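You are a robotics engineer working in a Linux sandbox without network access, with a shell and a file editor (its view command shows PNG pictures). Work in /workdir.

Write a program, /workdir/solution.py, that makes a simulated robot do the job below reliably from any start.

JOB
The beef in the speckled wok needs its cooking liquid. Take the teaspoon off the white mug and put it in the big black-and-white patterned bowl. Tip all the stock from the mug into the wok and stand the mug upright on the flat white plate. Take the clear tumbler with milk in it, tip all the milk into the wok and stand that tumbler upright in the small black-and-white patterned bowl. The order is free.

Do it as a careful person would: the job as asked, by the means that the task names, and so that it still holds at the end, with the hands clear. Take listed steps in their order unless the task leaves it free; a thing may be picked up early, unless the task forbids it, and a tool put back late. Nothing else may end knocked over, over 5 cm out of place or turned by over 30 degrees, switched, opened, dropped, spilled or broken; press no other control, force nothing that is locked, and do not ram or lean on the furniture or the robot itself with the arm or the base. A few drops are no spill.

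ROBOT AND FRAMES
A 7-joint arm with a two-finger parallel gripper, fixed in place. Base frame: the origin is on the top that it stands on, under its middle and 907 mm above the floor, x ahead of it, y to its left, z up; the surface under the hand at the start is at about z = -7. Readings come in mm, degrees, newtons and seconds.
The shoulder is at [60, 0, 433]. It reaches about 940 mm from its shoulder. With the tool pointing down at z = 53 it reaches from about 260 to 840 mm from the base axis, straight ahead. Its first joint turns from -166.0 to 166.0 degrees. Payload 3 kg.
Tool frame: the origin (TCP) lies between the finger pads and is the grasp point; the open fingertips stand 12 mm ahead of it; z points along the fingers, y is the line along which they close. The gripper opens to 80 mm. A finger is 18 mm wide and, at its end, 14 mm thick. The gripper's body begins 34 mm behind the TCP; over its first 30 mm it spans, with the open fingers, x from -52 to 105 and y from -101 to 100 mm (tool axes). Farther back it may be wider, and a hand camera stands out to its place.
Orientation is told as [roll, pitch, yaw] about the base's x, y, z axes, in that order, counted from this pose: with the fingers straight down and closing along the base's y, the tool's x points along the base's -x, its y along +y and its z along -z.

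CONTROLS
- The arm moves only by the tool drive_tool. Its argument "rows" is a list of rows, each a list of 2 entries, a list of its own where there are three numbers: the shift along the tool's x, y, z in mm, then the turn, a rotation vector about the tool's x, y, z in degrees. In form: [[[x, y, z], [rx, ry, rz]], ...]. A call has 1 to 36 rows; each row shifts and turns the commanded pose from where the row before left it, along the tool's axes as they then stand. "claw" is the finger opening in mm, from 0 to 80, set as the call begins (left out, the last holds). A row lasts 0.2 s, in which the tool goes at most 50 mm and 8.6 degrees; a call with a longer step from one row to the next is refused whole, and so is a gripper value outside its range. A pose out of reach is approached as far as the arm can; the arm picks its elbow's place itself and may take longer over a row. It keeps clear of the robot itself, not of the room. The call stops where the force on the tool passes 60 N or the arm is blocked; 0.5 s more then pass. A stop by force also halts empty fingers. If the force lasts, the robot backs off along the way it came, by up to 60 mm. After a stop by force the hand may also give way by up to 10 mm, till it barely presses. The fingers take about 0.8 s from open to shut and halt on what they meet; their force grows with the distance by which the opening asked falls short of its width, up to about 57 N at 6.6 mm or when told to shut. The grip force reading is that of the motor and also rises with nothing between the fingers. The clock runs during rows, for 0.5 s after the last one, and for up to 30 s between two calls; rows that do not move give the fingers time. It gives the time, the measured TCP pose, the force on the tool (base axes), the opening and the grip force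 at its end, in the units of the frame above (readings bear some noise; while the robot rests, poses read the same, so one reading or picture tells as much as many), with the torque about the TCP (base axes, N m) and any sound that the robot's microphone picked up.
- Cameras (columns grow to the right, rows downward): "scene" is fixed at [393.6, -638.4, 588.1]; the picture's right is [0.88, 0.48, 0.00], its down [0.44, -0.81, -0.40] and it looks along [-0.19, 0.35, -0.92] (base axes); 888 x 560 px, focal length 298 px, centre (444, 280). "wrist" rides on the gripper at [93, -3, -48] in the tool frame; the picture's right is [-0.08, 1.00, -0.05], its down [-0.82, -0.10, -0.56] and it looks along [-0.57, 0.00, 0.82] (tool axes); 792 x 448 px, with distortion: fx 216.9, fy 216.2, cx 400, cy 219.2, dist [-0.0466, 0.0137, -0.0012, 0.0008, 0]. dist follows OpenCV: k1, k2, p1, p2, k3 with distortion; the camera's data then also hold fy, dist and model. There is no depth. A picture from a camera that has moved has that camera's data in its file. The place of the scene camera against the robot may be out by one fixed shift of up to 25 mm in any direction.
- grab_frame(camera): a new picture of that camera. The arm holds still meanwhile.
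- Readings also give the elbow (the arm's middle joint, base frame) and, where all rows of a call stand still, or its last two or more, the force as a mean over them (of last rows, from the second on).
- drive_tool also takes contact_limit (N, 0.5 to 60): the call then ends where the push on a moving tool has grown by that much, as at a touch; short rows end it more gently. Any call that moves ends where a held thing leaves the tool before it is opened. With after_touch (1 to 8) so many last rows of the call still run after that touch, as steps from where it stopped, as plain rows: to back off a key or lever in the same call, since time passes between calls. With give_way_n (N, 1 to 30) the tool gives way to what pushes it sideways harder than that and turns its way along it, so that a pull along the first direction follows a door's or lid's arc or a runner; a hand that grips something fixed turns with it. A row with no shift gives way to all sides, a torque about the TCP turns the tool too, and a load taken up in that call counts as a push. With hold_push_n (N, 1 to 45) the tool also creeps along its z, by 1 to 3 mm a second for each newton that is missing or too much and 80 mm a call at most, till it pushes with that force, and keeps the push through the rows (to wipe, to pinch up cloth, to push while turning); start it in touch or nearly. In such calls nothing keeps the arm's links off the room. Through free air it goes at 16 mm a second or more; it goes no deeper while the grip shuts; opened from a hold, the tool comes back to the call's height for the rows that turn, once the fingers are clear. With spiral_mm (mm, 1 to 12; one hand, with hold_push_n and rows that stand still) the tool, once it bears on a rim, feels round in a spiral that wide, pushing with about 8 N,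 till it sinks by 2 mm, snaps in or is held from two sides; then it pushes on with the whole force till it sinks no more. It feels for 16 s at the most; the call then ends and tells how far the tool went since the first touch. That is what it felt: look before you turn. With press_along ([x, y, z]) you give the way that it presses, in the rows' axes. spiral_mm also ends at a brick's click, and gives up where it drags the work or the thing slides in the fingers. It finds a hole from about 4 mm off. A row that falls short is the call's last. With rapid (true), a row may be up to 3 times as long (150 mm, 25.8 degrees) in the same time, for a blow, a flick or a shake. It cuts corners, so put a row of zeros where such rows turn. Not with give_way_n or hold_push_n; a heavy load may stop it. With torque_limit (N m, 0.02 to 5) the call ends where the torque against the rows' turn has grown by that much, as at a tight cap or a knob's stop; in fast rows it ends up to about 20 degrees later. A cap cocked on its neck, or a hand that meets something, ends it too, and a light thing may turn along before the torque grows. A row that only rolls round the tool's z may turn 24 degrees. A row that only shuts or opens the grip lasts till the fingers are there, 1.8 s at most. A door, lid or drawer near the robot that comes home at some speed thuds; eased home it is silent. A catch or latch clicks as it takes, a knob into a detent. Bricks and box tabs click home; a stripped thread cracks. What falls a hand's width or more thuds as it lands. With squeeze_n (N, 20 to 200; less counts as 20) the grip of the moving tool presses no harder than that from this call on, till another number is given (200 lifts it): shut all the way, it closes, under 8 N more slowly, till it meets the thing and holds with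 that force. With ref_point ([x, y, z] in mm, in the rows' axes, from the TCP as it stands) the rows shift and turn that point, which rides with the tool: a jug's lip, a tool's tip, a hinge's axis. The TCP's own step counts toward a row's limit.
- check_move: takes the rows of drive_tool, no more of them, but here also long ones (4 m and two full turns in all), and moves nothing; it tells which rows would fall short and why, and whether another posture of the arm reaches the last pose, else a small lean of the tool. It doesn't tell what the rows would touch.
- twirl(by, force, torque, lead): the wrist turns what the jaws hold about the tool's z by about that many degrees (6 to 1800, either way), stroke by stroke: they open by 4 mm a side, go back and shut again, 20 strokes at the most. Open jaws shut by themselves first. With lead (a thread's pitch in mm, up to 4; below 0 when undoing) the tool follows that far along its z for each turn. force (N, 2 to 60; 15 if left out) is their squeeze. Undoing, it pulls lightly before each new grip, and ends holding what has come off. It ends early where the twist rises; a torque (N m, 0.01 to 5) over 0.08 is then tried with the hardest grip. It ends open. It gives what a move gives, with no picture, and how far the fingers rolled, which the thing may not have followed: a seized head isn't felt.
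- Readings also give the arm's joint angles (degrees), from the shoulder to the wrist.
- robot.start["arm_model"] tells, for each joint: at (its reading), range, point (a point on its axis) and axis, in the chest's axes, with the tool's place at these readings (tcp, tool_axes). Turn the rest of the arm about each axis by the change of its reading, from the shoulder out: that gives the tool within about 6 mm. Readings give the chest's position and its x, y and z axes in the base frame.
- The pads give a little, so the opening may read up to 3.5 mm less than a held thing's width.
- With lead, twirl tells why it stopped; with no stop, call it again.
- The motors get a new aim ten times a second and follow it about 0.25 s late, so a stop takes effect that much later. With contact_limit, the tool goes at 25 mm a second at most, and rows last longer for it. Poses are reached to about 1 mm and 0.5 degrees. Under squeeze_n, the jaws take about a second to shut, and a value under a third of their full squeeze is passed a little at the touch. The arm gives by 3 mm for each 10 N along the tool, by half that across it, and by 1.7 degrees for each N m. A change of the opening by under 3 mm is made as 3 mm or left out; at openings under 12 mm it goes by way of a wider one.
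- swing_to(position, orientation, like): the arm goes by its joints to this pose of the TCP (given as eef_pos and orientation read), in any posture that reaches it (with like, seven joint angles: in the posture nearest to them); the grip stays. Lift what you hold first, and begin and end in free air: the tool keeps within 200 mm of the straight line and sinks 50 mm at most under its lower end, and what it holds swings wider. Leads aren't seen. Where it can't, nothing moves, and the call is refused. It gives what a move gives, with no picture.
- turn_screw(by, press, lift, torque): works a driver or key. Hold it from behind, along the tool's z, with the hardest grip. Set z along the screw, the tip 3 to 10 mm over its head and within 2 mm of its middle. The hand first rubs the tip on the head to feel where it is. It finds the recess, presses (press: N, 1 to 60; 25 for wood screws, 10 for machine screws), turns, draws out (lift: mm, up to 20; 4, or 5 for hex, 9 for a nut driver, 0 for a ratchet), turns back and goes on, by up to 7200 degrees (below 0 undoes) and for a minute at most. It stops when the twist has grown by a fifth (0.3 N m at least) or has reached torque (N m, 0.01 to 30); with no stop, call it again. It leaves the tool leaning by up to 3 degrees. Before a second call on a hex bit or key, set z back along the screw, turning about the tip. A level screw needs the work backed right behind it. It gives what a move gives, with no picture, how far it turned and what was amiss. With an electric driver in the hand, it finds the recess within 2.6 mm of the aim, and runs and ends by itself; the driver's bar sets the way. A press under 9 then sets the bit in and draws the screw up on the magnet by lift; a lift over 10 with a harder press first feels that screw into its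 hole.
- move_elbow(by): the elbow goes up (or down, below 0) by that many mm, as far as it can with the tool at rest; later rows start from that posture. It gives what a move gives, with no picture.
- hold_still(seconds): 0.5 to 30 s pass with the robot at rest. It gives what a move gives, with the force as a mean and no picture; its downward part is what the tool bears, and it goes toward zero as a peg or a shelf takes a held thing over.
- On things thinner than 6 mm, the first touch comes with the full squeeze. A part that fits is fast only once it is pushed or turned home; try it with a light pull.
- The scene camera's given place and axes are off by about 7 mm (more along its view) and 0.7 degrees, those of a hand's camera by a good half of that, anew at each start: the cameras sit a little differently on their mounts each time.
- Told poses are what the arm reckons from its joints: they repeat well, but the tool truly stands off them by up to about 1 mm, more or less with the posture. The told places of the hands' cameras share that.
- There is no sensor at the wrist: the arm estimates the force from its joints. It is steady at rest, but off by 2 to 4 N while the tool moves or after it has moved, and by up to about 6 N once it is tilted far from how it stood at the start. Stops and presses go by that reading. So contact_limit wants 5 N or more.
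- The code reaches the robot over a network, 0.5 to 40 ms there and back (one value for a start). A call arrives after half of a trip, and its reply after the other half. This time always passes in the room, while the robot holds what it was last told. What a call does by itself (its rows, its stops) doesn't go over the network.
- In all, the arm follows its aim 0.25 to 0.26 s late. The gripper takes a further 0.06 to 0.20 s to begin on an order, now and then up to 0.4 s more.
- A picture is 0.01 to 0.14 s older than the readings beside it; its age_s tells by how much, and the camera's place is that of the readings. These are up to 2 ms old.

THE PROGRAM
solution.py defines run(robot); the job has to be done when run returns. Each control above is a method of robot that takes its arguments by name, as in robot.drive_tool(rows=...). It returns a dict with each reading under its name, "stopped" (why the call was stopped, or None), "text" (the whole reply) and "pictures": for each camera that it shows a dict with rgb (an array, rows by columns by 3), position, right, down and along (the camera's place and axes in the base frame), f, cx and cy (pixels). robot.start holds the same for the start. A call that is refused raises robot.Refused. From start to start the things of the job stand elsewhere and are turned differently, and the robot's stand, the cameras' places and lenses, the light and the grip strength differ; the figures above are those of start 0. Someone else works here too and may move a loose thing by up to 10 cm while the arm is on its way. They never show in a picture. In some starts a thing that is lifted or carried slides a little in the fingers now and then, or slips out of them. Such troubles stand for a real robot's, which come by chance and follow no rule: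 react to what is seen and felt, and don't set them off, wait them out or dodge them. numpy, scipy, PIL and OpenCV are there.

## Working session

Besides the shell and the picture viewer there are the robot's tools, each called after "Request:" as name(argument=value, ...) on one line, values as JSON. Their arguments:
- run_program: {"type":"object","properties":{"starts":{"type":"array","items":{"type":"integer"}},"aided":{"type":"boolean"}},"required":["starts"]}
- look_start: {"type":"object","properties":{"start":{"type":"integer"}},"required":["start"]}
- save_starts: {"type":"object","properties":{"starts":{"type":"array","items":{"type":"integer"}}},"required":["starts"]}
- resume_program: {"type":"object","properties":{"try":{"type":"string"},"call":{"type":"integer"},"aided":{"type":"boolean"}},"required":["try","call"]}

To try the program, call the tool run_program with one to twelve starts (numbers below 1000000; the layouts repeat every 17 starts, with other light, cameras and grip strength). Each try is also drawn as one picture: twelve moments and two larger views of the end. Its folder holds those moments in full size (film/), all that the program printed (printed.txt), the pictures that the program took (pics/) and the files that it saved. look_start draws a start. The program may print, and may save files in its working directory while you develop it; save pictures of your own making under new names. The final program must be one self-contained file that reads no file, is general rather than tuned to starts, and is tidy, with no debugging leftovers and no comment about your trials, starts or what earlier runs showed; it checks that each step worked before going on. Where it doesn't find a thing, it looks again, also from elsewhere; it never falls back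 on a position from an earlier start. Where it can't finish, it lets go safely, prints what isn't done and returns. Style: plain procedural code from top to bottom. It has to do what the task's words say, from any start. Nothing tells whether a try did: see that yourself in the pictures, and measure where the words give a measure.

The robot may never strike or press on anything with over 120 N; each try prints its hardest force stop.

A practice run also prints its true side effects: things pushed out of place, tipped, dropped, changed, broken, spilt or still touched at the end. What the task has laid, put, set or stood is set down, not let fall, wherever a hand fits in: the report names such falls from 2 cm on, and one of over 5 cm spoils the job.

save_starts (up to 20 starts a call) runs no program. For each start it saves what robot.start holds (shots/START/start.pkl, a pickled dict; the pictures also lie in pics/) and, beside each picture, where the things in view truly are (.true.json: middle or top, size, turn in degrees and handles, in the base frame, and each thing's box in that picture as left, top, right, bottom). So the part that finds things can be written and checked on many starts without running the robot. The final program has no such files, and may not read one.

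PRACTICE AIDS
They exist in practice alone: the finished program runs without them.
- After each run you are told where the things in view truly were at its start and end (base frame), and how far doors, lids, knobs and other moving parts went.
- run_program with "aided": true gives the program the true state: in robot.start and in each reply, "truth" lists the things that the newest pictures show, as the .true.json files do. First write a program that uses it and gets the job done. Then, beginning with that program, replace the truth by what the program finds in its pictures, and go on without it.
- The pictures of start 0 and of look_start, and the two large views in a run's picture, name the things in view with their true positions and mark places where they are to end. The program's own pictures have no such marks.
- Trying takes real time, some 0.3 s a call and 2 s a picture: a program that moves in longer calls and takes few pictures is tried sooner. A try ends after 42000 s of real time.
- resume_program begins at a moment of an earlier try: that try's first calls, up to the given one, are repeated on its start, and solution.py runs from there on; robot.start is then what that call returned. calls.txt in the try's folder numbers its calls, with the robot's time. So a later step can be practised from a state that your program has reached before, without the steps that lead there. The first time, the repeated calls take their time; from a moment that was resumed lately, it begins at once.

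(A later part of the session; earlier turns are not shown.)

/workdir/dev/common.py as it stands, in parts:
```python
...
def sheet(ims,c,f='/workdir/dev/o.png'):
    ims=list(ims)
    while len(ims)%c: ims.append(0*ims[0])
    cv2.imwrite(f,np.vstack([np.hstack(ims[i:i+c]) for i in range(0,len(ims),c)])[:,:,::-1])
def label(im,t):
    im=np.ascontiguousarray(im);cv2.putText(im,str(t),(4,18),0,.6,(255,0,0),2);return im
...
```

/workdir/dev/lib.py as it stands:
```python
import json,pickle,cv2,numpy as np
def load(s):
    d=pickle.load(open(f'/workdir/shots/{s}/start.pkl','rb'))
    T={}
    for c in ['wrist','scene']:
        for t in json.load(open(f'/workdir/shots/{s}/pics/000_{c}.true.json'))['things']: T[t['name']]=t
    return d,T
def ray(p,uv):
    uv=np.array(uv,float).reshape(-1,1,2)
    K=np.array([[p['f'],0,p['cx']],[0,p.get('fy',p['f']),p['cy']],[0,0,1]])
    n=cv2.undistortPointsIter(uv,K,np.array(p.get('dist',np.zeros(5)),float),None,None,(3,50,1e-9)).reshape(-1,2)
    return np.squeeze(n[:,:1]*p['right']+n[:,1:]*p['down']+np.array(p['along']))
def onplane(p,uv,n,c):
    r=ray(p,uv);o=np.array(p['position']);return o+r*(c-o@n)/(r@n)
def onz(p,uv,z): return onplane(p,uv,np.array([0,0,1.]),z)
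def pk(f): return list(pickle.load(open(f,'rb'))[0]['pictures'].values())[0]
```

Request:
run_program(starts=[100,101,102,103,104,105,106,107,108,109,110,111])

```text
start 100: the program ran to its end; ended at 133 s after 85 calls; force stops 0; side effects: none; picture: runs/035_start100/film.png
truly, at the start (base frame, mm): teaspoon middle [685.0, -423.0, 98.0], turned 174.0 degrees; serving bowl middle [913.0, -70.0, 40.0], turned 156.0 degrees; mug middle [667.0, -421.0, 45.0], turned 174.0 degrees; speckled wok middle [409.0, -404.0, 55.0], turned 118.0 degrees; side plate middle [841.0, -301.0, 7.0], turned 179.0 degrees; tumbler middle [644.0, -265.0, 43.0], turned 160.0 degrees; cereal bowl middle [673.0, 2.0, 26.0], turned -139.0 degrees
truly, at the end (base frame, mm): teaspoon middle [899.0, -58.0, 25.0], turned 136.0 degrees; serving bowl middle [913.0, -70.0, 40.0], turned 156.0 degrees; mug middle [825.0, -311.0, 51.0], turned -150.0 degrees; speckled wok middle [409.0, -404.0, 55.0], turned 118.0 degrees; side plate middle [841.0, -301.0, 7.0], turned 179.0 degrees; tumbler middle [672.0, 2.0, 56.0], turned -150.0 degrees; cereal bowl middle [672.0, 2.0, 26.0], turned -139.0 degrees; left zone key middle [382.0, -280.0, 2.0], slid to -0.0 (shut 0.0, open 2.0); top hob unit pan drawer middle [433.0, -143.0, -125.0], slid to 0.0 (shut 0.0, open 475.0); minus key middle [288.0, -271.0, 2.0], slid to -0.0 (shut 0.0, open 2.0); beef chunk middle [510.0, -432.0, 22.0], turned 162.0 degrees; beef chunk middle [466.0, -424.0, 22.0], turned -139.0 degrees; beef chunk middle [446.0, -419.0, 22.0], turned -102.0 degrees
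truly, parts that move: top hob unit pan drawer slides from 0 (shut) to 475 (open) mm: 0 at the start, 0 to 0 on the way, 0 at the end; left zone key slides from 0 (shut) to 2 (open) mm: -0 at the start, -0 to -0 on the way, -0 at the end; minus key slides from 0 (shut) to 2 (open) mm: -0 at the start, -0 to -0 on the way, -0 at the end; top left unit drawer slides from 0 (shut) to 475 (open) mm: 0 at the start, 0 to 0 on the way, 0 at the end

start 101: the program ran to its end; ended at 268 s after 177 calls; force stops 0; side effects: none; picture: runs/035_start101/film.png
truly, at the start (base frame, mm): teaspoon middle [312.0, -777.0, 98.0], turned 133.0 degrees; serving bowl middle [713.0, -593.0, 40.0], turned 136.0 degrees; mug middle [300.0, -763.0, 45.0], turned 133.0 degrees; speckled wok middle [72.0, -573.0, 55.0], turned 74.0 degrees; side plate middle [502.0, -722.0, 7.0], turned 156.0 degrees; tumbler middle [401.0, -600.0, 43.0], turned 144.0 degrees; cereal bowl middle [448.0, -348.0, 26.0], turned -34.0 degrees; right zone key middle [-41.0, -305.0, 2.0], slid to -0.0 (shut 0.0, open 2.0); hob power key middle [-113.0, -243.0, 2.0], slid to -0.0 (shut 0.0, open 2.0); plus key middle [31.0, -367.0, 2.0], slid to -0.0 (shut 0.0, open 2.0); minus key middle [69.0, -400.0, 2.0], slid to -0.0 (shut 0.0, open 2.0)
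truly, at the end (base frame, mm): teaspoon middle [704.0, -577.0, 25.0], turned 116.0 degrees; serving bowl middle [713.0, -593.0, 40.0], turned 136.0 degrees; mug middle [487.0, -715.0, 51.0], turned 153.0 degrees; speckled wok middle [72.0, -573.0, 55.0], turned 74.0 degrees; side plate middle [502.0, -722.0, 7.0], turned 156.0 degrees; tumbler middle [447.0, -348.0, 56.0], turned 129.0 degrees; cereal bowl middle [447.0, -348.0, 26.0], turned -34.0 degrees; left zone key middle [141.0, -462.0, 2.0], slid to -0.0 (shut 0.0, open 2.0); top hob unit pan drawer middle [261.0, -379.0, -125.0], slid to 0.0 (shut 0.0, open 475.0); minus key middle [69.0, -400.0, 2.0], slid to -0.0 (shut 0.0, open 2.0)
truly, parts that move: right zone key slides from 0 (shut) to 2 (open) mm: -0 at the start, -0 to -0 on the way, -0 at the end; hob power key slides from 0 (shut) to 2 (open) mm: -0 at the start, -0 to -0 on the way, -0 at the end; plus key slides from 0 (shut) to 2 (open) mm: -0 at the start, -0 to -0 on the way, -0 at the end; minus key slides from 0 (shut) to 2 (open) mm: -0 at the start, -0 to -0 on the way, -0 at the end; left zone key slides from 0 (shut) to 2 (open) mm: -0 at the start, -0 to -0 on the way, -0 at the end; top hob unit pan drawer slides from 0 (shut) to 475 (open) mm: 0 at the start, 0 to 0 on the way, 0 at the end; top left unit drawer slides from 0 (shut) to 475 (open) mm: 0 at the start, 0 to 0 on the way, 0 at the end
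Trouble with the tumbler: the small bowl is not to be seen.
Trouble with the mug: the mug is not to be seen.
Trouble with the mug: the mug is not to be seen.
Trouble with the mug: the mug has slid in the fingers.
Trouble with the mug: the mug has slid in the fingers.

start 102: the program ran to its end; ended at 132 s after 84 calls; force stops 0; side effects: none; picture: runs/035_start102/film.png
truly, at the start (base frame, mm): teaspoon middle [276.0, -766.0, 94.0], turned 115.0 degrees; serving bowl middle [655.0, -615.0, 35.0], turned 143.0 degrees; mug middle [268.0, -750.0, 40.0], turned 115.0 degrees; speckled wok middle [33.0, -566.0, 51.0], turned 72.0 degrees; side plate middle [460.0, -744.0, 3.0], turned 126.0 degrees; tumbler middle [344.0, -621.0, 39.0], turned 131.0 degrees; cereal bowl middle [389.0, -397.0, 22.0], turned 136.0 degrees; left zone key middle [104.0, -463.0, -2.0], slid to -0.0 (shut 0.0, open 2.0); garlic slice middle [18.0, -575.0, 25.0], turned -178.0 degrees; beef chunk middle [102.0, -624.0, 19.0], turned -166.0 degrees; beef chunk middle [48.0, -585.0, 16.0], turned 134.0 degrees; beef chunk middle [70.0, -602.0, 16.0], turned 130.0 degrees; beef chunk middle [9.0, -558.0, 19.0], turned 120.0 degrees; shallot slice middle [-8.0, -547.0, 23.0], turned 174.0 degrees; beef chunk middle [82.0, -624.0, 17.0], turned 123.0 degrees; beef chunk middle [47.0, -604.0, 17.0], turned -148.0 degrees
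truly, at the end (base frame, mm): teaspoon middle [655.0, -596.0, 21.0], turned 96.0 degrees; serving bowl middle [655.0, -615.0, 35.0], turned 143.0 degrees; mug middle [446.0, -736.0, 46.0], turned 153.0 degrees; speckled wok middle [33.0, -566.0, 51.0], turned 72.0 degrees; side plate middle [460.0, -744.0, 3.0], turned 126.0 degrees; tumbler middle [390.0, -397.0, 51.0], turned 100.0 degrees; cereal bowl middle [390.0, -397.0, 22.0], turned 136.0 degrees; left zone key middle [104.0, -463.0, -2.0], slid to -0.0 (shut 0.0, open 2.0); minus key middle [36.0, -396.0, -2.0], slid to -0.0 (shut 0.0, open 2.0); beef chunk middle [81.0, -623.0, 17.0], turned 122.0 degrees
truly, parts that move: left zone key slides from 0 (shut) to 2 (open) mm: -0 at the start, -0 to -0 on the way, -0 at the end; plus key slides from 0 (shut) to 2 (open) mm: -0 at the start, -0 to -0 on the way, -0 at the end; right zone key slides from 0 (shut) to 2 (open) mm: -0 at the start, -0 to -0 on the way, -0 at the end; minus key slides from 0 (shut) to 2 (open) mm: -0 at the start, -0 to -0 on the way, -0 at the end

start 103: the program ran to its end; ended at 140 s after 85 calls; force stops 0; side effects: none; picture: runs/035_start103/film.png
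truly, at the start (base frame, mm): teaspoon middle [787.0, 172.0, 92.0], turned -135.0 degrees; serving bowl middle [697.0, 581.0, 33.0], turned 101.0 degrees; mug middle [774.0, 159.0, 38.0], turned -135.0 degrees; speckled wok middle [585.0, -29.0, 49.0], turned 168.0 degrees; side plate middle [814.0, 349.0, 1.0], turned -121.0 degrees; tumbler middle [649.0, 251.0, 37.0], turned -139.0 degrees; cereal bowl middle [419.0, 344.0, 20.0], turned -32.0 degrees; left zone key middle [472.0, 45.0, -4.0], slid to -0.0 (shut 0.0, open 2.0); beef chunk middle [616.0, 12.0, 14.0], turned -134.0 degrees; beef chunk middle [636.0, 26.0, 15.0], turned -141.0 degrees; beef chunk middle [601.0, -12.0, 14.0], turned -130.0 degrees; garlic slice middle [595.0, -42.0, 23.0], turned -81.0 degrees; minus key middle [398.0, -15.0, -4.0], slid to -0.0 (shut 0.0, open 2.0); beef chunk middle [621.0, -10.0, 16.0], turned -51.0 degrees
truly, at the end (base frame, mm): teaspoon middle [678.0, 582.0, 19.0], turned -177.0 degrees; serving bowl middle [697.0, 581.0, 33.0], turned 101.0 degrees; mug middle [810.0, 331.0, 45.0], turned -102.0 degrees; speckled wok middle [585.0, -29.0, 49.0], turned 168.0 degrees; side plate middle [814.0, 349.0, 1.0], turned -121.0 degrees; tumbler middle [418.0, 346.0, 50.0], turned -106.0 degrees; cereal bowl middle [418.0, 346.0, 20.0], turned -32.0 degrees; left zone key middle [472.0, 45.0, -4.0], slid to -0.0 (shut 0.0, open 2.0); top hob unit pan drawer middle [412.0, 179.0, -131.0], slid to 0.0 (shut 0.0, open 475.0); minus key middle [398.0, -15.0, -4.0], slid to -0.0 (shut 0.0, open 2.0)
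truly, parts that move: left zone key slides from 0 (shut) to 2 (open) mm: -0 at the start, -0 to -0 on the way, -0 at the end; minus key slides from 0 (shut) to 2 (open) mm: -0 at the start, -0 to -0 on the way, -0 at the end; plus key slides from 0 (shut) to 2 (open) mm: -0 at the start, -0 to -0 on the way, -0 at the end; right zone key slides from 0 (shut) to 2 (open) mm: -0 at the start, -0 to -0 on the way, -0 at the end; top hob unit pan drawer slides from 0 (shut) to 475 (open) mm: 0 at the start, 0 to 0 on the way, 0 at the end; top left unit drawer slides from 0 (shut) to 475 (open) mm: 0 at the start, 0 to 0 on the way, 0 at the end

start 104: the program ran to its end; ended at 142 s after 86 calls; force stops 0; side effects: none; picture: runs/035_start104/film.png
truly, at the start (base frame, mm): teaspoon middle [365.0, -713.0, 94.0], turned 153.0 degrees; serving bowl middle [722.0, -552.0, 35.0], turned 134.0 degrees; mug middle [349.0, -705.0, 40.0], turned 153.0 degrees; speckled wok middle [99.0, -556.0, 51.0], turned 97.0 degrees; side plate middle [520.0, -672.0, 3.0], turned 153.0 degrees; tumbler middle [404.0, -546.0, 39.0], turned 147.0 degrees; cereal bowl middle [508.0, -316.0, 22.0], turned -165.0 degrees; left zone key middle [144.0, -425.0, -2.0], slid to -0.0 (shut 0.0, open 2.0)
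truly, at the end (base frame, mm): teaspoon middle [704.0, -553.0, 21.0], turned 180.0 degrees; serving bowl middle [722.0, -552.0, 35.0], turned 134.0 degrees; mug middle [503.0, -667.0, 46.0], turned 165.0 degrees; speckled wok middle [99.0, -556.0, 51.0], turned 97.0 degrees; side plate middle [520.0, -672.0, 3.0], turned 153.0 degrees; tumbler middle [508.0, -317.0, 51.0], turned 120.0 degrees; cereal bowl middle [508.0, -317.0, 22.0], turned -164.0 degrees; left zone key middle [144.0, -425.0, -2.0], slid to -0.0 (shut 0.0, open 2.0); beef chunk middle [167.0, -587.0, 17.0], turned 148.0 degrees; beef chunk middle [210.0, -632.0, 26.0], turned 73.0 degrees; minus key middle [69.0, -366.0, -2.0], slid to -0.0 (shut 0.0, open 2.0); beef chunk middle [183.0, -618.0, 17.0], turned 141.0 degrees; beef chunk middle [120.0, -566.0, 16.0], turned 160.0 degrees; beef chunk middle [145.0, -595.0, 17.0], turned -160.0 degrees; beef chunk middle [158.0, -612.0, 15.0], turned 146.0 degrees; beef chunk middle [200.0, -645.0, 19.0], turned -175.0 degrees
truly, parts that move: left zone key slides from 0 (shut) to 2 (open) mm: -0 at the start, -0 to -0 on the way, -0 at the end; minus key slides from 0 (shut) to 2 (open) mm: -0 at the start, -0 to -0 on the way, -0 at the end

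start 105: the program ran to its end; ended at 133 s after 85 calls; force stops 0; side effects: none; picture: runs/035_start105/film.png
truly, at the start (base frame, mm): teaspoon middle [750.0, -375.0, 96.0], turned 174.0 degrees; serving bowl middle [877.0, 68.0, 38.0], turned 117.0 degrees; mug middle [732.0, -373.0, 43.0], turned 174.0 degrees; speckled wok middle [458.0, -359.0, 54.0], turned 117.0 degrees; side plate middle [888.0, -215.0, 6.0], turned -174.0 degrees; tumbler middle [688.0, -220.0, 42.0], turned 164.0 degrees; cereal bowl middle [602.0, 72.0, 24.0], turned 101.0 degrees
truly, at the end (base frame, mm): teaspoon middle [861.0, 78.0, 24.0], turned 145.0 degrees; serving bowl middle [877.0, 68.0, 38.0], turned 117.0 degrees; mug middle [858.0, -215.0, 49.0], turned -169.0 degrees; speckled wok middle [458.0, -359.0, 54.0], turned 117.0 degrees; side plate middle [888.0, -215.0, 6.0], turned -174.0 degrees; tumbler middle [604.0, 71.0, 54.0], turned 142.0 degrees; cereal bowl middle [604.0, 71.0, 24.0], turned 102.0 degrees; left zone key middle [419.0, -247.0, 1.0], slid to -0.0 (shut 0.0, open 2.0); top hob unit pan drawer middle [456.0, -106.0, -127.0], slid to 0.0 (shut 0.0, open 475.0); minus key middle [324.0, -247.0, 1.0], slid to -0.0 (shut 0.0, open 2.0); beef chunk middle [495.0, -375.0, 20.0], turned -102.0 degrees; beef chunk middle [558.0, -389.0, 20.0], turned 161.0 degrees; beef chunk middle [514.0, -381.0, 20.0], turned -139.0 degrees
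truly, parts that move: top hob unit pan drawer slides from 0 (shut) to 475 (open) mm: 0 at the start, 0 to 0 on the way, 0 at the end; left zone key slides from 0 (shut) to 2 (open) mm: -0 at the start, -0 to -0 on the way, -0 at the end; minus key slides from 0 (shut) to 2 (open) mm: -0 at the start, -0 to -0 on the way, -0 at the end; top left unit drawer slides from 0 (shut) to 475 (open) mm: 0 at the start, 0 to 0 on the way, 0 at the end

start 106: the program ran to its end; ended at 135 s after 85 calls; force stops 0; side effects: none; picture: runs/035_start106/film.png
truly, at the start (base frame, mm): teaspoon middle [297.0, -744.0, 96.0], turned 125.0 degrees; serving bowl middle [691.0, -572.0, 38.0], turned -51.0 degrees; mug middle [287.0, -729.0, 43.0], turned 125.0 degrees; speckled wok middle [75.0, -543.0, 53.0], turned 82.0 degrees; side plate middle [490.0, -700.0, 5.0], turned 144.0 degrees; tumbler middle [386.0, -560.0, 41.0], turned 149.0 degrees; cereal bowl middle [488.0, -408.0, 24.0], turned 82.0 degrees; left zone key middle [130.0, -426.0, 0.0], slid to -0.0 (shut 0.0, open 2.0)
truly, at the end (base frame, mm): teaspoon middle [687.0, -554.0, 23.0], turned 97.0 degrees; serving bowl middle [691.0, -572.0, 38.0], turned -51.0 degrees; mug middle [475.0, -688.0, 49.0], turned 141.0 degrees; speckled wok middle [75.0, -543.0, 53.0], turned 82.0 degrees; side plate middle [490.0, -700.0, 5.0], turned 144.0 degrees; tumbler middle [486.0, -407.0, 54.0], turned -170.0 degrees; cereal bowl middle [486.0, -407.0, 24.0], turned 82.0 degrees; left zone key middle [130.0, -426.0, 0.0], slid to -0.0 (shut 0.0, open 2.0); beef chunk middle [133.0, -590.0, 19.0], turned 133.0 degrees; minus key middle [59.0, -362.0, 0.0], slid to -0.0 (shut 0.0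, open 2.0); beef chunk middle [163.0, -646.0, 28.0], turned 57.0 degrees; beef chunk middle [140.0, -625.0, 20.0], turned 127.0 degrees
truly, parts that move: left zone key slides from 0 (shut) to 2 (open) mm: -0 at the start, -0 to -0 on the way, -0 at the end; minus key slides from 0 (shut) to 2 (open) mm: -0 at the start, -0 to -0 on the way, -0 at the end; plus key slides from 0 (shut) to 2 (open) mm: -0 at the start, -0 to -0 on the way, -0 at the end

start 107: the program ran to its end; ended at 296 s after 169 calls; force stops 0; side effects: none; picture: runs/035_start107/film.png
truly, at the start (base frame, mm): teaspoon middle [317.0, -780.0, 95.0], turned 130.0 degrees; serving bowl middle [735.0, -593.0, 37.0], turned 136.0 degrees; mug middle [305.0, -766.0, 42.0], turned 130.0 degrees; speckled wok middle [90.0, -557.0, 52.0], turned 71.0 degrees; side plate middle [507.0, -751.0, 4.0], turned 135.0 degrees; tumbler middle [380.0, -620.0, 40.0], turned 137.0 degrees; cereal bowl middle [480.0, -361.0, 23.0], turned 92.0 degrees; left zone key middle [146.0, -461.0, -1.0], slid to -0.0 (shut 0.0, open 2.0); minus key middle [74.0, -399.0, -1.0], slid to -0.0 (shut 0.0, open 2.0); plus key middle [36.0, -366.0, -1.0], slid to -0.0 (shut 0.0, open 2.0); shallot slice middle [49.0, -537.0, 24.0], turned 173.0 degrees; beef chunk middle [66.0, -548.0, 21.0], turned 119.0 degrees; garlic slice middle [75.0, -566.0, 26.0], turned -179.0 degrees; beef chunk middle [45.0, -552.0, 21.0], turned 154.0 degrees; beef chunk middle [105.0, -576.0, 18.0], turned 133.0 degrees; shallot slice middle [45.0, -571.0, 27.0], turned 180.0 degrees
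truly, at the end (base frame, mm): teaspoon middle [728.0, -577.0, 22.0], turned -64.0 degrees; serving bowl middle [735.0, -593.0, 37.0], turned 136.0 degrees; mug middle [482.0, -747.0, 48.0], turned -157.0 degrees; speckled wok middle [90.0, -557.0, 52.0], turned 71.0 degrees; side plate middle [507.0, -751.0, 4.0], turned 135.0 degrees; tumbler middle [478.0, -359.0, 53.0], turned 169.0 degrees; cereal bowl middle [478.0, -359.0, 23.0], turned 92.0 degrees; measuring jug middle [687.0, -882.0, 67.0], turned 11.0 degrees; sweet soy bottle middle [418.0, -926.0, 86.0], turned -178.0 degrees; lid middle [269.0, -889.0, 262.0], turned -177.0 degrees; sunflower oil bottle middle [269.0, -889.0, 131.0], turned -177.0 degrees; beef chunk middle [156.0, -675.0, 27.0], turned 46.0 degrees; lid middle [552.0, -963.0, 48.0], turned -176.0 degrees
truly, parts that move: left zone key slides from 0 (shut) to 2 (open) mm: -0 at the start, -0 to -0 on the way, -0 at the end; minus key slides from 0 (shut) to 2 (open) mm: -0 at the start, -0 to -0 on the way, -0 at the end; plus key slides from 0 (shut) to 2 (open) mm: -0 at the start, -0 to -0 on the way, -0 at the end; right zone key slides from 0 (shut) to 2 (open) mm: -0 at the start, -0 to -0 on the way, -0 at the end
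Trouble with the teaspoon: the arm was stopped on its way.
Trouble with the teaspoon: the teaspoon is not in the fingers.
Trouble with the mug: the teaspoon still lies on the mug.
Trouble with the mug: the teaspoon still lies on the mug.
Trouble with the mug: nothing bears the mug.

start 108: the program ran to its end; ended at 140 s after 85 calls; force stops 0; side effects: none; picture: runs/035_start108/film.png
truly, at the start (base frame, mm): teaspoon middle [728.0, -385.0, 95.0], turned -174.0 degrees; serving bowl middle [832.0, -19.0, 37.0], turned -2.0 degrees; mug middle [710.0, -387.0, 42.0], turned -174.0 degrees; speckled wok middle [428.0, -392.0, 52.0], turned 118.0 degrees; side plate middle [886.0, -237.0, 4.0], turned 179.0 degrees; tumbler middle [683.0, -228.0, 40.0], turned 169.0 degrees; cereal bowl middle [540.0, 52.0, 23.0], turned -7.0 degrees
truly, at the end (base frame, mm): teaspoon middle [823.0, -34.0, 22.0], turned -122.0 degrees; serving bowl middle [832.0, -19.0, 37.0], turned -2.0 degrees; mug middle [859.0, -246.0, 48.0], turned -137.0 degrees; speckled wok middle [428.0, -392.0, 52.0], turned 118.0 degrees; side plate middle [886.0, -237.0, 4.0], turned 179.0 degrees; tumbler middle [540.0, 52.0, 53.0], turned 148.0 degrees; cereal bowl middle [540.0, 51.0, 23.0], turned -7.0 degrees; left zone key middle [415.0, -275.0, -1.0], slid to -0.0 (shut 0.0, open 2.0); top hob unit pan drawer middle [452.0, -134.0, -128.0], slid to 0.0 (shut 0.0, open 475.0); minus key middle [320.0, -276.0, -1.0], slid to -0.0 (shut 0.0, open 2.0)
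truly, parts that move: top hob unit pan drawer slides from 0 (shut) to 475 (open) mm: 0 at the start, 0 to 0 on the way, 0 at the end; left zone key slides from 0 (shut) to 2 (open) mm: -0 at the start, -0 to -0 on the way, -0 at the end; minus key slides from 0 (shut) to 2 (open) mm: -0 at the start, -0 to -0 on the way, -0 at the end; top left unit drawer slides from 0 (shut) to 475 (open) mm: 0 at the start, 0 to 0 on the way, 0 at the end

start 109: the program ran to its end; ended at 198 s after 137 calls; force stops 0; side effects: mug tipped; spilled 78 ml or g; something was spilt; picture: runs/035_start109/film.png
truly, at the start (base frame, mm): teaspoon middle [753.0, -411.0, 92.0], turned -174.0 degrees; serving bowl middle [946.0, -61.0, 34.0], turned -125.0 degrees; mug middle [735.0, -413.0, 39.0], turned -174.0 degrees; speckled wok middle [458.0, -419.0, 49.0], turned 131.0 degrees; side plate middle [864.0, -282.0, 1.0], turned 166.0 degrees; tumbler middle [694.0, -250.0, 37.0], turned 160.0 degrees; cereal bowl middle [697.0, -5.0, 20.0], turned 76.0 degrees; cooker hood light button middle [221.0, -139.0, 752.0], slid to -0.0 (shut 0.0, open 2.0); minus key middle [322.0, -278.0, -4.0], slid to -0.0 (shut 0.0, open 2.0); plus key middle [273.0, -273.0, -4.0], slid to -0.0 (shut 0.0, open 2.0); left zone key middle [417.0, -287.0, -4.0], slid to -0.0 (shut 0.0, open 2.0); right zone key middle [178.0, -264.0, -4.0], slid to -0.0 (shut 0.0, open 2.0)
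truly, at the end (base frame, mm): teaspoon middle [928.0, -54.0, 19.0], turned 155.0 degrees; serving bowl middle [946.0, -61.0, 34.0], turned -125.0 degrees; speckled wok middle [458.0, -419.0, 49.0], turned 131.0 degrees; side plate middle [867.0, -278.0, 1.0], turned 167.0 degrees; tumbler middle [697.0, -4.0, 50.0], turned -154.0 degrees; cereal bowl middle [698.0, -4.0, 20.0], turned 75.0 degrees; left zone key middle [417.0, -287.0, -4.0], slid to -0.0 (shut 0.0, open 2.0); top hob unit pan drawer middle [468.0, -150.0, -131.0], slid to 0.0 (shut 0.0, open 475.0); minus key middle [322.0, -278.0, -4.0], slid to -0.0 (shut 0.0, open 2.0); beef chunk middle [482.0, -415.0, 15.0], turned -167.0 degrees; beef chunk middle [519.0, -425.0, 16.0], turned -126.0 degrees; shallot slice middle [567.0, -441.0, 24.0], turned -120.0 degrees; beef chunk middle [539.0, -432.0, 14.0], turned -180.0 degrees; beef chunk middle [498.0, -425.0, 16.0], turned -88.0 degrees
truly, parts that move: cooker hood light button slides from 0 (shut) to 2 (open) mm: -0 at the start, -0 to -0 on the way, -0 at the end; minus key slides from 0 (shut) to 2 (open) mm: -0 at the start, -0 to -0 on the way, -0 at the end; plus key slides from 0 (shut) to 2 (open) mm: -0 at the start, -0 to -0 on the way, -0 at the end; left zone key slides from 0 (shut) to 2 (open) mm: -0 at the start, -0 to -0 on the way, -0 at the end; right zone key slides from 0 (shut) to 2 (open) mm: -0 at the start, -0 to -0 on the way, -0 at the end; hob power key slides from 0 (shut) to 2 (open) mm: -0 at the start, -0 to -0 on the way, -0 at the end; top hob unit pan drawer slides from 0 (shut) to 475 (open) mm: 0 at the start, 0 to 0 on the way, 0 at the end; top left unit drawer slides from 0 (shut) to 475 (open) mm: 0 at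 the start, 0 to 0 on the way, 0 at the end
Trouble with the mug: the arm was stopped on its way.
Trouble with the mug: I cannot find the mug.
Trouble with the mug: the arm has no room for a move.
Trouble with the mug: the arm has no room for a move.
Trouble with the mug: the arm has no room for a move.
Trouble with the mug: I cannot find the mug.
Not done: the mug is not emptied into the wok.
Not done: the mug is not set down at the plate.

start 110: the program ran to its end; ended at 143 s after 86 calls; force stops 0; side effects: none; picture: runs/035_start110/film.png
truly, at the start (base frame, mm): teaspoon middle [732.0, -311.0, 93.0], turned -168.0 degrees; serving bowl middle [904.0, 43.0, 35.0], turned -82.0 degrees; mug middle [715.0, -315.0, 40.0], turned -168.0 degrees; speckled wok middle [415.0, -336.0, 50.0], turned 122.0 degrees; side plate middle [837.0, -177.0, 2.0], turned -163.0 degrees; tumbler middle [679.0, -162.0, 38.0], turned 173.0 degrees; cereal bowl middle [473.0, 34.0, 21.0], turned 171.0 degrees; left zone key middle [405.0, -219.0, -3.0], slid to -0.0 (shut 0.0, open 2.0); minus key middle [310.0, -217.0, -3.0], slid to -0.0 (shut 0.0, open 2.0); plus key middle [260.0, -217.0, -3.0], slid to -0.0 (shut 0.0, open 2.0); garlic slice middle [413.0, -352.0, 25.0], turned -127.0 degrees; cooker hood light button middle [197.0, -88.0, 753.0], slid to -0.0 (shut 0.0, open 2.0); beef chunk middle [439.0, -336.0, 16.0], turned -176.0 degrees; beef chunk middle [393.0, -348.0, 19.0], turned 170.0 degrees; shallot slice middle [374.0, -355.0, 23.0], turned -135.0 degrees; beef chunk middle [466.0, -330.0, 16.0], turned -180.0 degrees
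truly, at the end (base frame, mm): teaspoon middle [892.0, 29.0, 20.0], turned -139.0 degrees; serving bowl middle [904.0, 43.0, 35.0], turned -82.0 degrees; mug middle [825.0, -190.0, 46.0], turned -131.0 degrees; speckled wok middle [415.0, -336.0, 50.0], turned 122.0 degrees; side plate middle [837.0, -177.0, 2.0], turned -163.0 degrees; tumbler middle [476.0, 33.0, 51.0], turned 161.0 degrees; cereal bowl middle [476.0, 33.0, 21.0], turned 171.0 degrees; left zone key middle [405.0, -219.0, -3.0], slid to -0.0 (shut 0.0, open 2.0); top hob unit pan drawer middle [444.0, -78.0, -130.0], slid to 0.0 (shut 0.0, open 475.0); minus key middle [310.0, -217.0, -3.0], slid to -0.0 (shut 0.0, open 2.0); beef chunk middle [473.0, -353.0, 17.0], turned -135.0 degrees; beef chunk middle [453.0, -349.0, 17.0], turned -97.0 degrees
truly, parts that move: left zone key slides from 0 (shut) to 2 (open) mm: -0 at the start, -0 to -0 on the way, -0 at the end; minus key slides from 0 (shut) to 2 (open) mm: -0 at the start, -0 to -0 on the way, -0 at the end; plus key slides from 0 (shut) to 2 (open) mm: -0 at the start, -0 to -0 on the way, -0 at the end; cooker hood light button slides from 0 (shut) to 2 (open) mm: -0 at the start, -0 to -0 on the way, -0 at the end; top hob unit pan drawer slides from 0 (shut) to 475 (open) mm: 0 at the start, 0 to 0 on the way, 0 at the end; top left unit drawer slides from 0 (shut) to 475 (open) mm: 0 at the start, 0 to 0 on the way, 0 at the end; second left unit drawer slides from 0 (shut) to 475 (open) mm: 0 at the start, 0 to 0 on the way, 0 at the end; right zone key slides from 0 (shut) to 2 (open) mm: -0 at the start, -0 to -0 on the way, -0 at the end

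start 111: the program ran to its end; ended at 134 s after 86 calls; force stops 0; side effects: none; picture: runs/035_start111/film.png
truly, at the start (base frame, mm): teaspoon middle [303.0, -729.0, 95.0], turned 133.0 degrees; serving bowl middle [693.0, -614.0, 36.0], turned 141.0 degrees; mug middle [291.0, -715.0, 41.0], turned 133.0 degrees; speckled wok middle [88.0, -562.0, 52.0], turned 79.0 degrees; side plate middle [484.0, -748.0, 4.0], turned 148.0 degrees; tumbler middle [382.0, -617.0, 40.0], turned 135.0 degrees; cereal bowl middle [445.0, -406.0, 23.0], turned -125.0 degrees; shallot slice middle [45.0, -548.0, 24.0], turned -178.0 degrees; minus key middle [56.0, -383.0, -1.0], slid to -0.0 (shut 0.0, open 2.0); plus key middle [19.0, -349.0, -1.0], slid to -0.0 (shut 0.0, open 2.0); beef chunk middle [22.0, -561.0, 21.0], turned 63.0 degrees; beef chunk middle [63.0, -556.0, 20.0], turned 127.0 degrees; beef chunk middle [43.0, -563.0, 21.0], turned 162.0 degrees; shallot slice middle [45.0, -582.0, 27.0], turned -172.0 degrees; garlic slice middle [75.0, -572.0, 26.0], turned -170.0 degrees; beef chunk middle [5.0, -580.0, 17.0], turned -162.0 degrees
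truly, at the end (base frame, mm): teaspoon middle [676.0, -607.0, 21.0], turned 159.0 degrees; serving bowl middle [693.0, -614.0, 36.0], turned 141.0 degrees; mug middle [457.0, -739.0, 48.0], turned -174.0 degrees; speckled wok middle [88.0, -562.0, 52.0], turned 79.0 degrees; side plate middle [484.0, -748.0, 4.0], turned 148.0 degrees; tumbler middle [445.0, -407.0, 52.0], turned 104.0 degrees; cereal bowl middle [445.0, -407.0, 23.0], turned -125.0 degrees; left zone key middle [125.0, -448.0, -1.0], slid to -0.0 (shut 0.0, open 2.0); minus key middle [56.0, -383.0, -1.0], slid to -0.0 (shut 0.0, open 2.0); beef chunk middle [170.0, -669.0, 27.0], turned 55.0 degrees; beef chunk middle [148.0, -647.0, 18.0], turned 123.0 degrees; beef chunk middle [107.0, -598.0, 18.0], turned -141.0 degrees; beef chunk middle [118.0, -614.0, 18.0], turned -179.0 degrees; beef chunk middle [63.0, -556.0, 20.0], turned 128.0 degrees
truly, parts that move: minus key slides from 0 (shut) to 2 (open) mm: -0 at the start, -0 to -0 on the way, -0 at the end; plus key slides from 0 (shut) to 2 (open) mm: -0 at the start, -0 to -0 on the way, -0 at the end; left zone key slides from 0 (shut) to 2 (open) mm: -0 at the start, -0 to -0 on the way, -0 at the end; right zone key slides from 0 (shut) to 2 (open) mm: -0 at the start, -0 to -0 on the way, -0 at the end
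```

```bash
cd /workdir/runs/035_start109; ls; ls pics | grep -v json | tr '\n' ' ' | cut -c1-900; echo; sed -n 48,72p calls.txt | cut -c1-200; cat pics/$(ls pics | grep json | sed -n 10p) | tr -d ' \n' | cut -c1-600
```

```text
calls.txt
film
film.png
pics
printed.txt
solution.py
000_scene.png 000_wrist.png 006_wrist.png 009_wrist.png 011_wrist.png 014_wrist.png 018_wrist.png 020_wrist.png 030_wrist.png 036_wrist.png 040_wrist.png 044_wrist.png 047_wrist.png 051_wrist.png 054_wrist.png 058_wrist.png 065_wrist.png 067_wrist.png 073_wrist.png 076_wrist.png 079_wrist.png 083_wrist.png 089_wrist.png 091_wrist.png 093_wrist.png 096_wrist.png 098_wrist.png 100_wrist.png 102_wrist.png 106_wrist.png 108_wrist.png 110_wrist.png 113_wrist.png 115_wrist.png 117_wrist.png 119_wrist.png 123_wrist.png 125_wrist.png 127_wrist.png 130_wrist.png 132_wrist.png 134_wrist.png 136_wrist.png 140_wrist.png 142_wrist.png 144_wrist.png 148_wrist.png 150_wrist.png 152_wrist.png 154_wrist.png 156_wrist.png 159_wrist.png 161_wrist.png 

48 86.0 s drive_tool
49 89.4 s drive_tool
50 89.4 s grab_frame
51 91.6 s drive_tool
52 91.6 s grab_frame
53 92.8 s drive_tool
54 95.0 s drive_tool
55 96.1 s drive_tool
56 97.8 s drive_tool
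57 97.8 s grab_frame
58 101.8 s drive_tool
59 101.8 s grab_frame
60 103.3 s drive_tool
61 105.5 s drive_tool
62 105.5 s grab_frame
63 107.0 s drive_tool
64 108.6 s drive_tool
65 108.6 s grab_frame
66 110.1 s drive_tool
67 111.4 s drive_tool
68 112.1 s drive_tool
69 115.1 s drive_tool
70 115.1 s grab_frame
71 116.8 s drive_tool
72 116.8 s grab_frame
{"position":[919.4,-53.4,243.7],"right":[-0.4287,-0.9031,0.0229],"down":[-0.9035,0.4287,-0.0062],"along":[-0.0042,-0.0234,-0.9997],"f":266.3,"cx":412.3,"cy":219.8,"fy":266.6,"dist":[-0.1151,0.0411,0.0012,0.0002,0],"model":"radial","age_s":0.042}
```

View /workdir/runs/035_start109/film.png

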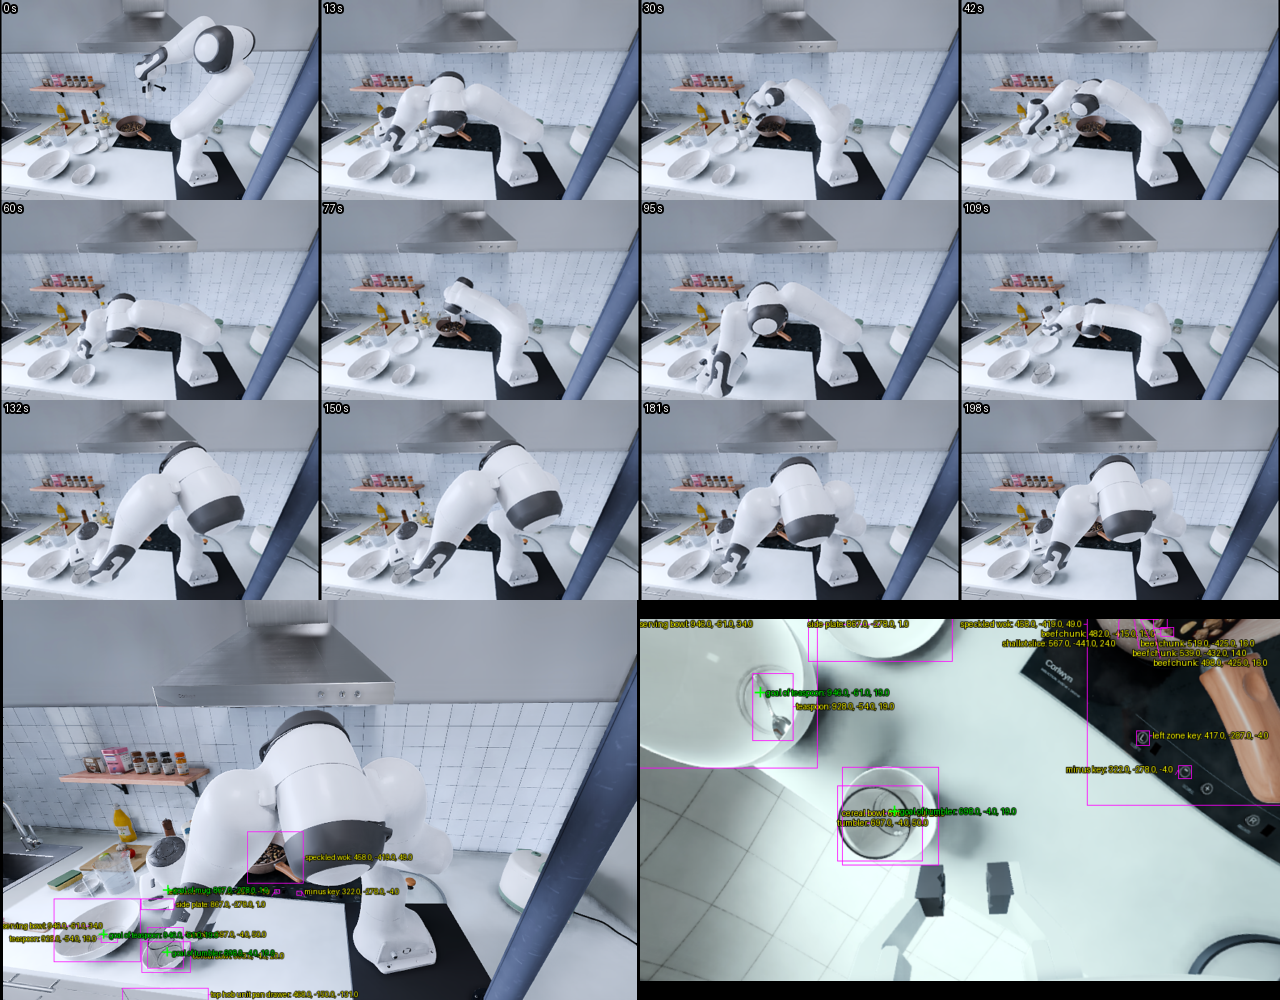

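```bash
cd /workdir/dev; cat > pv.py <<'E'
from common import *
ims=[]
for a in sys.argv[1:]:
    f,idx=a.split(':');r,s=f.split('/');F=sorted(glob.glob(f'/workdir/runs/{int(r):03d}_start{s}/pics/*_wrist.png'))[1:]
    for i in idx.split(','): ims.append(label(cv2.resize(cv2.imread(F[int(i)])[:,:,::-1],(528,299),interpolation=cv2.INTER_AREA),f'{s}-{int(i)%len(F)}'))
sheet(ims,3)
E
python pv.py 35/109:17,18,19,20,21,22; sed -n 50,70p ../runs/033_start1069/calls.txt | tr '\n' ';'; ls ../runs/035_start109/film
```

```text
50 80.1 s grab_frame;51 81.2 s drive_tool;52 83.4 s drive_tool;53 84.6 s drive_tool;54 86.3 s drive_tool;55 86.3 s grab_frame;56 90.2 s drive_tool;57 90.2 s grab_frame;58 92.0 s drive_tool;59 94.2 s drive_tool;60 94.2 s grab_frame;61 95.7 s drive_tool;62 97.0 s drive_tool;63 97.0 s grab_frame;64 98.7 s drive_tool;65 100.5 s drive_tool;66 100.5 s grab_frame;67 102.6 s move_elbow;68 105.8 s drive_tool;69 105.9 s grab_frame;70 111.2 s drive_tool;00_0s.png
01_13s.png
02_30s.png
03_42s.png
04_60s.png
05_77s.png
06_95s.png
07_109s.png
08_132s.png
09_150s.png
10_181s.png
11_198s.png
```

View /workdir/dev/o.png

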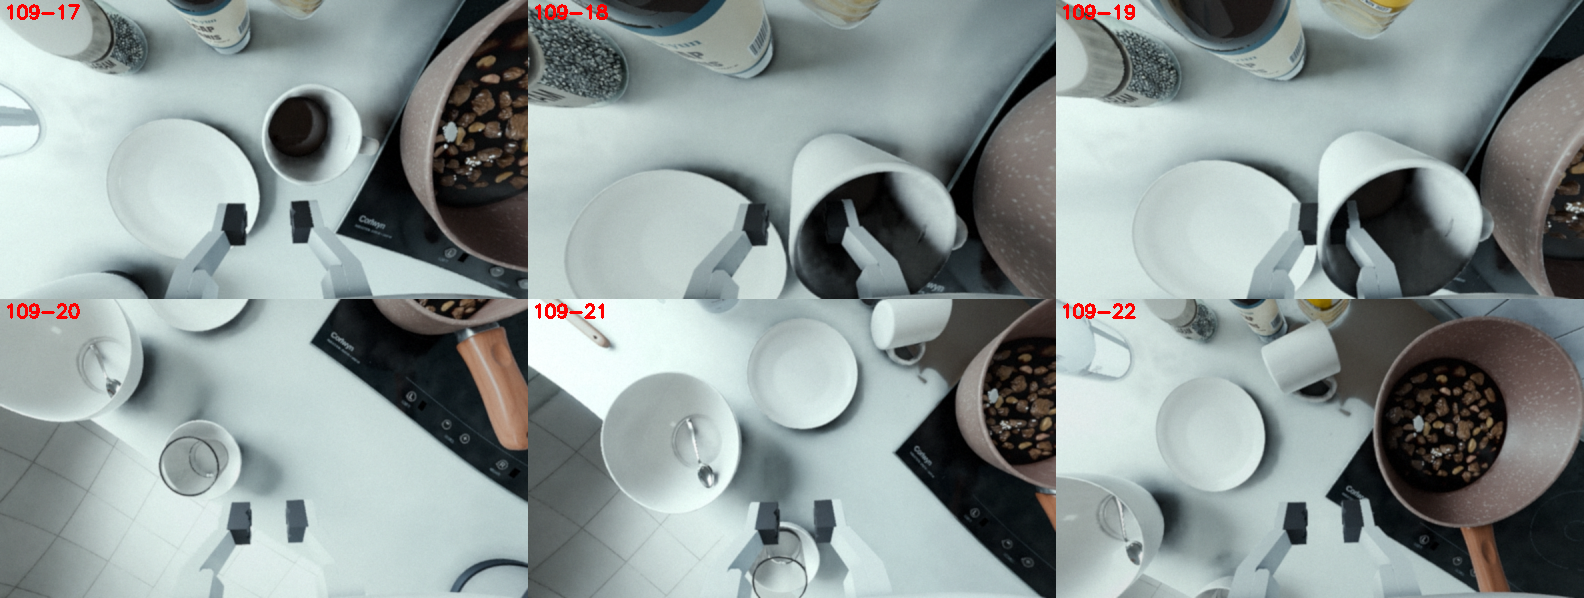

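```bash
cd /workdir; cat > solution.py <<'E'
def run(robot):
    def show(o):
        print(o["text"][:520].replace("\n", "; "))
        print([(t['name'], t['centre'], t['yaw'], t['tilt']) for t in o.get("truth", []) if t['name'] in ('mug', 'teaspoon')])
    show(robot.start)
    print([(t['name'], t['centre'], t['yaw'], t['tilt']) for t in robot.grab_frame(camera="wrist").get("truth", []) if t['name'] in ('mug', 'teaspoon')])
E
```

```text
(no output)
```

Request:
resume_program(try="035_start109", call=66, aided=true)

```text
start 109: the program ran to its end; ended at 105 s after 1 calls; force stops 0; side effects: mug tipped; picture: runs/036_start109/film.png
truly, at the start (base frame, mm): teaspoon middle [753.0, -411.0, 92.0], turned -174.0 degrees; serving bowl middle [946.0, -61.0, 34.0], turned -125.0 degrees; mug middle [735.0, -413.0, 39.0], turned -174.0 degrees; speckled wok middle [458.0, -419.0, 49.0], turned 131.0 degrees; side plate middle [864.0, -282.0, 1.0], turned 166.0 degrees; tumbler middle [694.0, -250.0, 37.0], turned 160.0 degrees; cereal bowl middle [697.0, -5.0, 20.0], turned 76.0 degrees; cooker hood light button middle [221.0, -139.0, 752.0], slid to -0.0 (shut 0.0, open 2.0); minus key middle [322.0, -278.0, -4.0], slid to -0.0 (shut 0.0, open 2.0); plus key middle [273.0, -273.0, -4.0], slid to -0.0 (shut 0.0, open 2.0); left zone key middle [417.0, -287.0, -4.0], slid to -0.0 (shut 0.0, open 2.0); right zone key middle [178.0, -264.0, -4.0], slid to -0.0 (shut 0.0, open 2.0)
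truly, at the end (base frame, mm): teaspoon middle [929.0, -54.0, 19.0], turned 155.0 degrees; serving bowl middle [946.0, -61.0, 34.0], turned -125.0 degrees; mug middle [775.0, -414.0, 36.0], turned -151.0 degrees; speckled wok middle [458.0, -419.0, 49.0], turned 131.0 degrees; side plate middle [864.0, -282.0, 1.0], turned 166.0 degrees; tumbler middle [697.0, -5.0, 50.0], turned -154.0 degrees; cereal bowl middle [697.0, -5.0, 20.0], turned 76.0 degrees; lid middle [864.0, -493.0, 170.0], turned 177.0 degrees; sweet soy bottle middle [864.0, -493.0, 83.0], turned 177.0 degrees; sunflower oil bottle middle [804.0, -572.0, 128.0], turned 165.0 degrees; lid middle [981.0, -439.0, 45.0], turned -158.0 degrees; salt jar middle [981.0, -439.0, 20.0], turned -158.0 degrees; beef chunk middle [593.0, -435.0, 19.0], turned -141.0 degrees; beef chunk middle [592.0, -469.0, 16.0], turned 164.0 degrees; shallot slice middle [577.0, -454.0, 24.0], turned -156.0 degrees; beef chunk middle [594.0, -486.0, 15.0], turned -133.0 degrees
truly, parts that move: cooker hood light button slides from 0 (shut) to 2 (open) mm: -0 at the start, -0 to -0 on the way, -0 at the end; minus key slides from 0 (shut) to 2 (open) mm: -0 at the start, -0 to -0 on the way, -0 at the end; plus key slides from 0 (shut) to 2 (open) mm: -0 at the start, -0 to -0 on the way, -0 at the end; left zone key slides from 0 (shut) to 2 (open) mm: -0 at the start, -0 to -0 on the way, -0 at the end; right zone key slides from 0 (shut) to 2 (open) mm: -0 at the start, -0 to -0 on the way, -0 at the end; hob power key slides from 0 (shut) to 2 (open) mm: -0 at the start, -0 to -0 on the way, -0 at the end; top hob unit pan drawer slides from 0 (shut) to 475 (open) mm: 0 at the start, 0 to 0 on the way, 0 at the end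; top left unit drawer slides from 0 (shut) to 475 (open) mm: 0 at the start, 0 to 0 on the way, 0 at the end
time: 105.2; eef_pos: [788.4, -398.4, 160.5]; orientation: [2.6, 24.6, 110.6]; wrist_force: [-0.5, 1.4, 1.4]; wrist_torque: [0.04, -0.3, -0.2]; opening: 0.0; gripper_force: 18.1; joint angles: [-3.8, 76.6, -42.3, 54.7, 27.6, 43.8, -139.8]; elbow: [376.9, -76.0, 446.9]; joints allow a turn about the tool's z of: [270.0, -80.0]; chest position: [-0.3, -0.1, 433.0]; chest axes: [[1.0, 0.0, 0.0], [0.0, 1.0, 0.0], [0.0, 0.0, 1.0]]; stopped in row 4: the held thing left the tool; the commanded pose is now the measured one
[('teaspoon', [929.0, -54.0, 19.0], 155.0, 12), ('mug', [775.0, -415.0, 36.0], -152.0, 42)]
[('teaspoon', [929.0, -54.0, 19.0], 155.0, 12), ('mug', [775.0, -414.0, 36.0], -151.0, 42)]
```

Request:
resume_program(try="035_start109", call=64, aided=true)

```text
start 109: the program ran to its end; ended at 104 s after 1 calls; force stops 0; side effects: mug is still touched; picture: runs/037_start109/film.png
truly, at the start (base frame, mm): teaspoon middle [753.0, -411.0, 92.0], turned -174.0 degrees; serving bowl middle [946.0, -61.0, 34.0], turned -125.0 degrees; mug middle [735.0, -413.0, 39.0], turned -174.0 degrees; speckled wok middle [458.0, -419.0, 49.0], turned 131.0 degrees; side plate middle [864.0, -282.0, 1.0], turned 166.0 degrees; tumbler middle [694.0, -250.0, 37.0], turned 160.0 degrees; cereal bowl middle [697.0, -5.0, 20.0], turned 76.0 degrees; cooker hood light button middle [221.0, -139.0, 752.0], slid to -0.0 (shut 0.0, open 2.0); minus key middle [322.0, -278.0, -4.0], slid to -0.0 (shut 0.0, open 2.0); plus key middle [273.0, -273.0, -4.0], slid to -0.0 (shut 0.0, open 2.0); left zone key middle [417.0, -287.0, -4.0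], slid to -0.0 (shut 0.0, open 2.0); right zone key middle [178.0, -264.0, -4.0], slid to -0.0 (shut 0.0, open 2.0)
truly, at the end (base frame, mm): teaspoon middle [929.0, -54.0, 19.0], turned 155.0 degrees; serving bowl middle [946.0, -61.0, 34.0], turned -125.0 degrees; mug middle [738.0, -414.0, 62.0], turned -172.0 degrees; speckled wok middle [458.0, -419.0, 49.0], turned 131.0 degrees; side plate middle [864.0, -282.0, 1.0], turned 166.0 degrees; tumbler middle [697.0, -5.0, 50.0], turned -154.0 degrees; cereal bowl middle [697.0, -5.0, 20.0], turned 76.0 degrees; sweet soy bottle middle [864.0, -493.0, 83.0], turned 177.0 degrees; sunflower oil bottle middle [804.0, -572.0, 128.0], turned 165.0 degrees; lid middle [981.0, -439.0, 45.0], turned -158.0 degrees; salt jar middle [981.0, -439.0, 20.0], turned -158.0 degrees; lid middle [804.0, -572.0, 259.0], turned 165.0 degrees; garlic slice middle [549.0, -466.0, 24.0], turned 113.0 degrees; beef chunk middle [552.0, -487.0, 15.0], turned -101.0 degrees; beef chunk middle [539.0, -432.0, 14.0], turned -180.0 degrees; beef chunk middle [532.0, -406.0, 15.0], turned -178.0 degrees
truly, parts that move: cooker hood light button slides from 0 (shut) to 2 (open) mm: -0 at the start, -0 to -0 on the way, -0 at the end; minus key slides from 0 (shut) to 2 (open) mm: -0 at the start, -0 to -0 on the way, -0 at the end; plus key slides from 0 (shut) to 2 (open) mm: -0 at the start, -0 to -0 on the way, -0 at the end; left zone key slides from 0 (shut) to 2 (open) mm: -0 at the start, -0 to -0 on the way, -0 at the end; right zone key slides from 0 (shut) to 2 (open) mm: -0 at the start, -0 to -0 on the way, -0 at the end; hob power key slides from 0 (shut) to 2 (open) mm: -0 at the start, -0 to -0 on the way, -0 at the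 end; top hob unit pan drawer slides from 0 (shut) to 475 (open) mm: 0 at the start, 0 to 0 on the way, 0 at the end; top left unit drawer slides from 0 (shut) to 475 (open) mm: 0 at the start, 0 to 0 on the way, 0 at the end
time: 103.7; eef_pos: [788.9, -398.0, 94.4]; orientation: [2.0, 24.7, 110.2]; wrist_force: [-0.1, -0.2, -6.7]; wrist_torque: [0.2, -0.43, 0.12]; opening: 5.8; gripper_force: 24.6; joint angles: [-8.3, 85.0, -39.0, 45.4, 24.8, 42.0, -135.5]; elbow: [368.9, -98.0, 395.9]; joints allow a turn about the tool's z of: [260.0, -80.0]; chest position: [-0.2, -0.1, 433.0]; chest axes: [[1.0, 0.0, -0.0002], [0.0, 1.0, 0.0001], [0.0002, -0.0001, 1.0]]
[('teaspoon', [929.0, -54.0, 19.0], 155.0, 12), ('mug', [738.0, -413.0, 62.0], -172.0, 1)]
[('teaspoon', [929.0, -54.0, 19.0], 155.0, 12), ('mug', [738.0, -414.0, 62.0], -172.0, 1)]
```

```bash
cd /workdir/dev; cp final_v1.py ../solution.py; grep -c . ../runs/035_start101/calls.txt; grep -n grab ../runs/035_start101/calls.txt | awk '{printf "%d:%s ", NR-1, $2}'; python pv.py 35/101:2,3,14,15,16,17,18,19,20,21,22,23,24,25,26
```

```text
176
0:12.0 1:13.7 2:16.1 3:20.4 4:28.3 5:30.8 6:48.8 7:55.0 8:59.9 9:63.6 10:66.4 11:70.5 12:75.4 13:83.3 14:93.2 15:104.8 16:106.6 17:108.2 18:114.3 19:118.5 20:121.3 21:125.4 22:127.6 23:133.9 24:138.2 25:142.1 26:144.8 27:149.1 28:154.2 29:162.1 30:171.7 31:173.6 32:180.5 33:183.8 34:185.5 35:187.3 36:191.5 37:194.9 38:196.7 39:198.3 40:202.6 41:206.2 42:209.1 43:217.3 44:218.9 45:220.6 46:224.7 47:228.4 48:231.2 49:239.6 50:241.3 51:242.9 52:247.3 53:250.8 54:253.6 55:256.6 56:258.6 57:265.9 
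```

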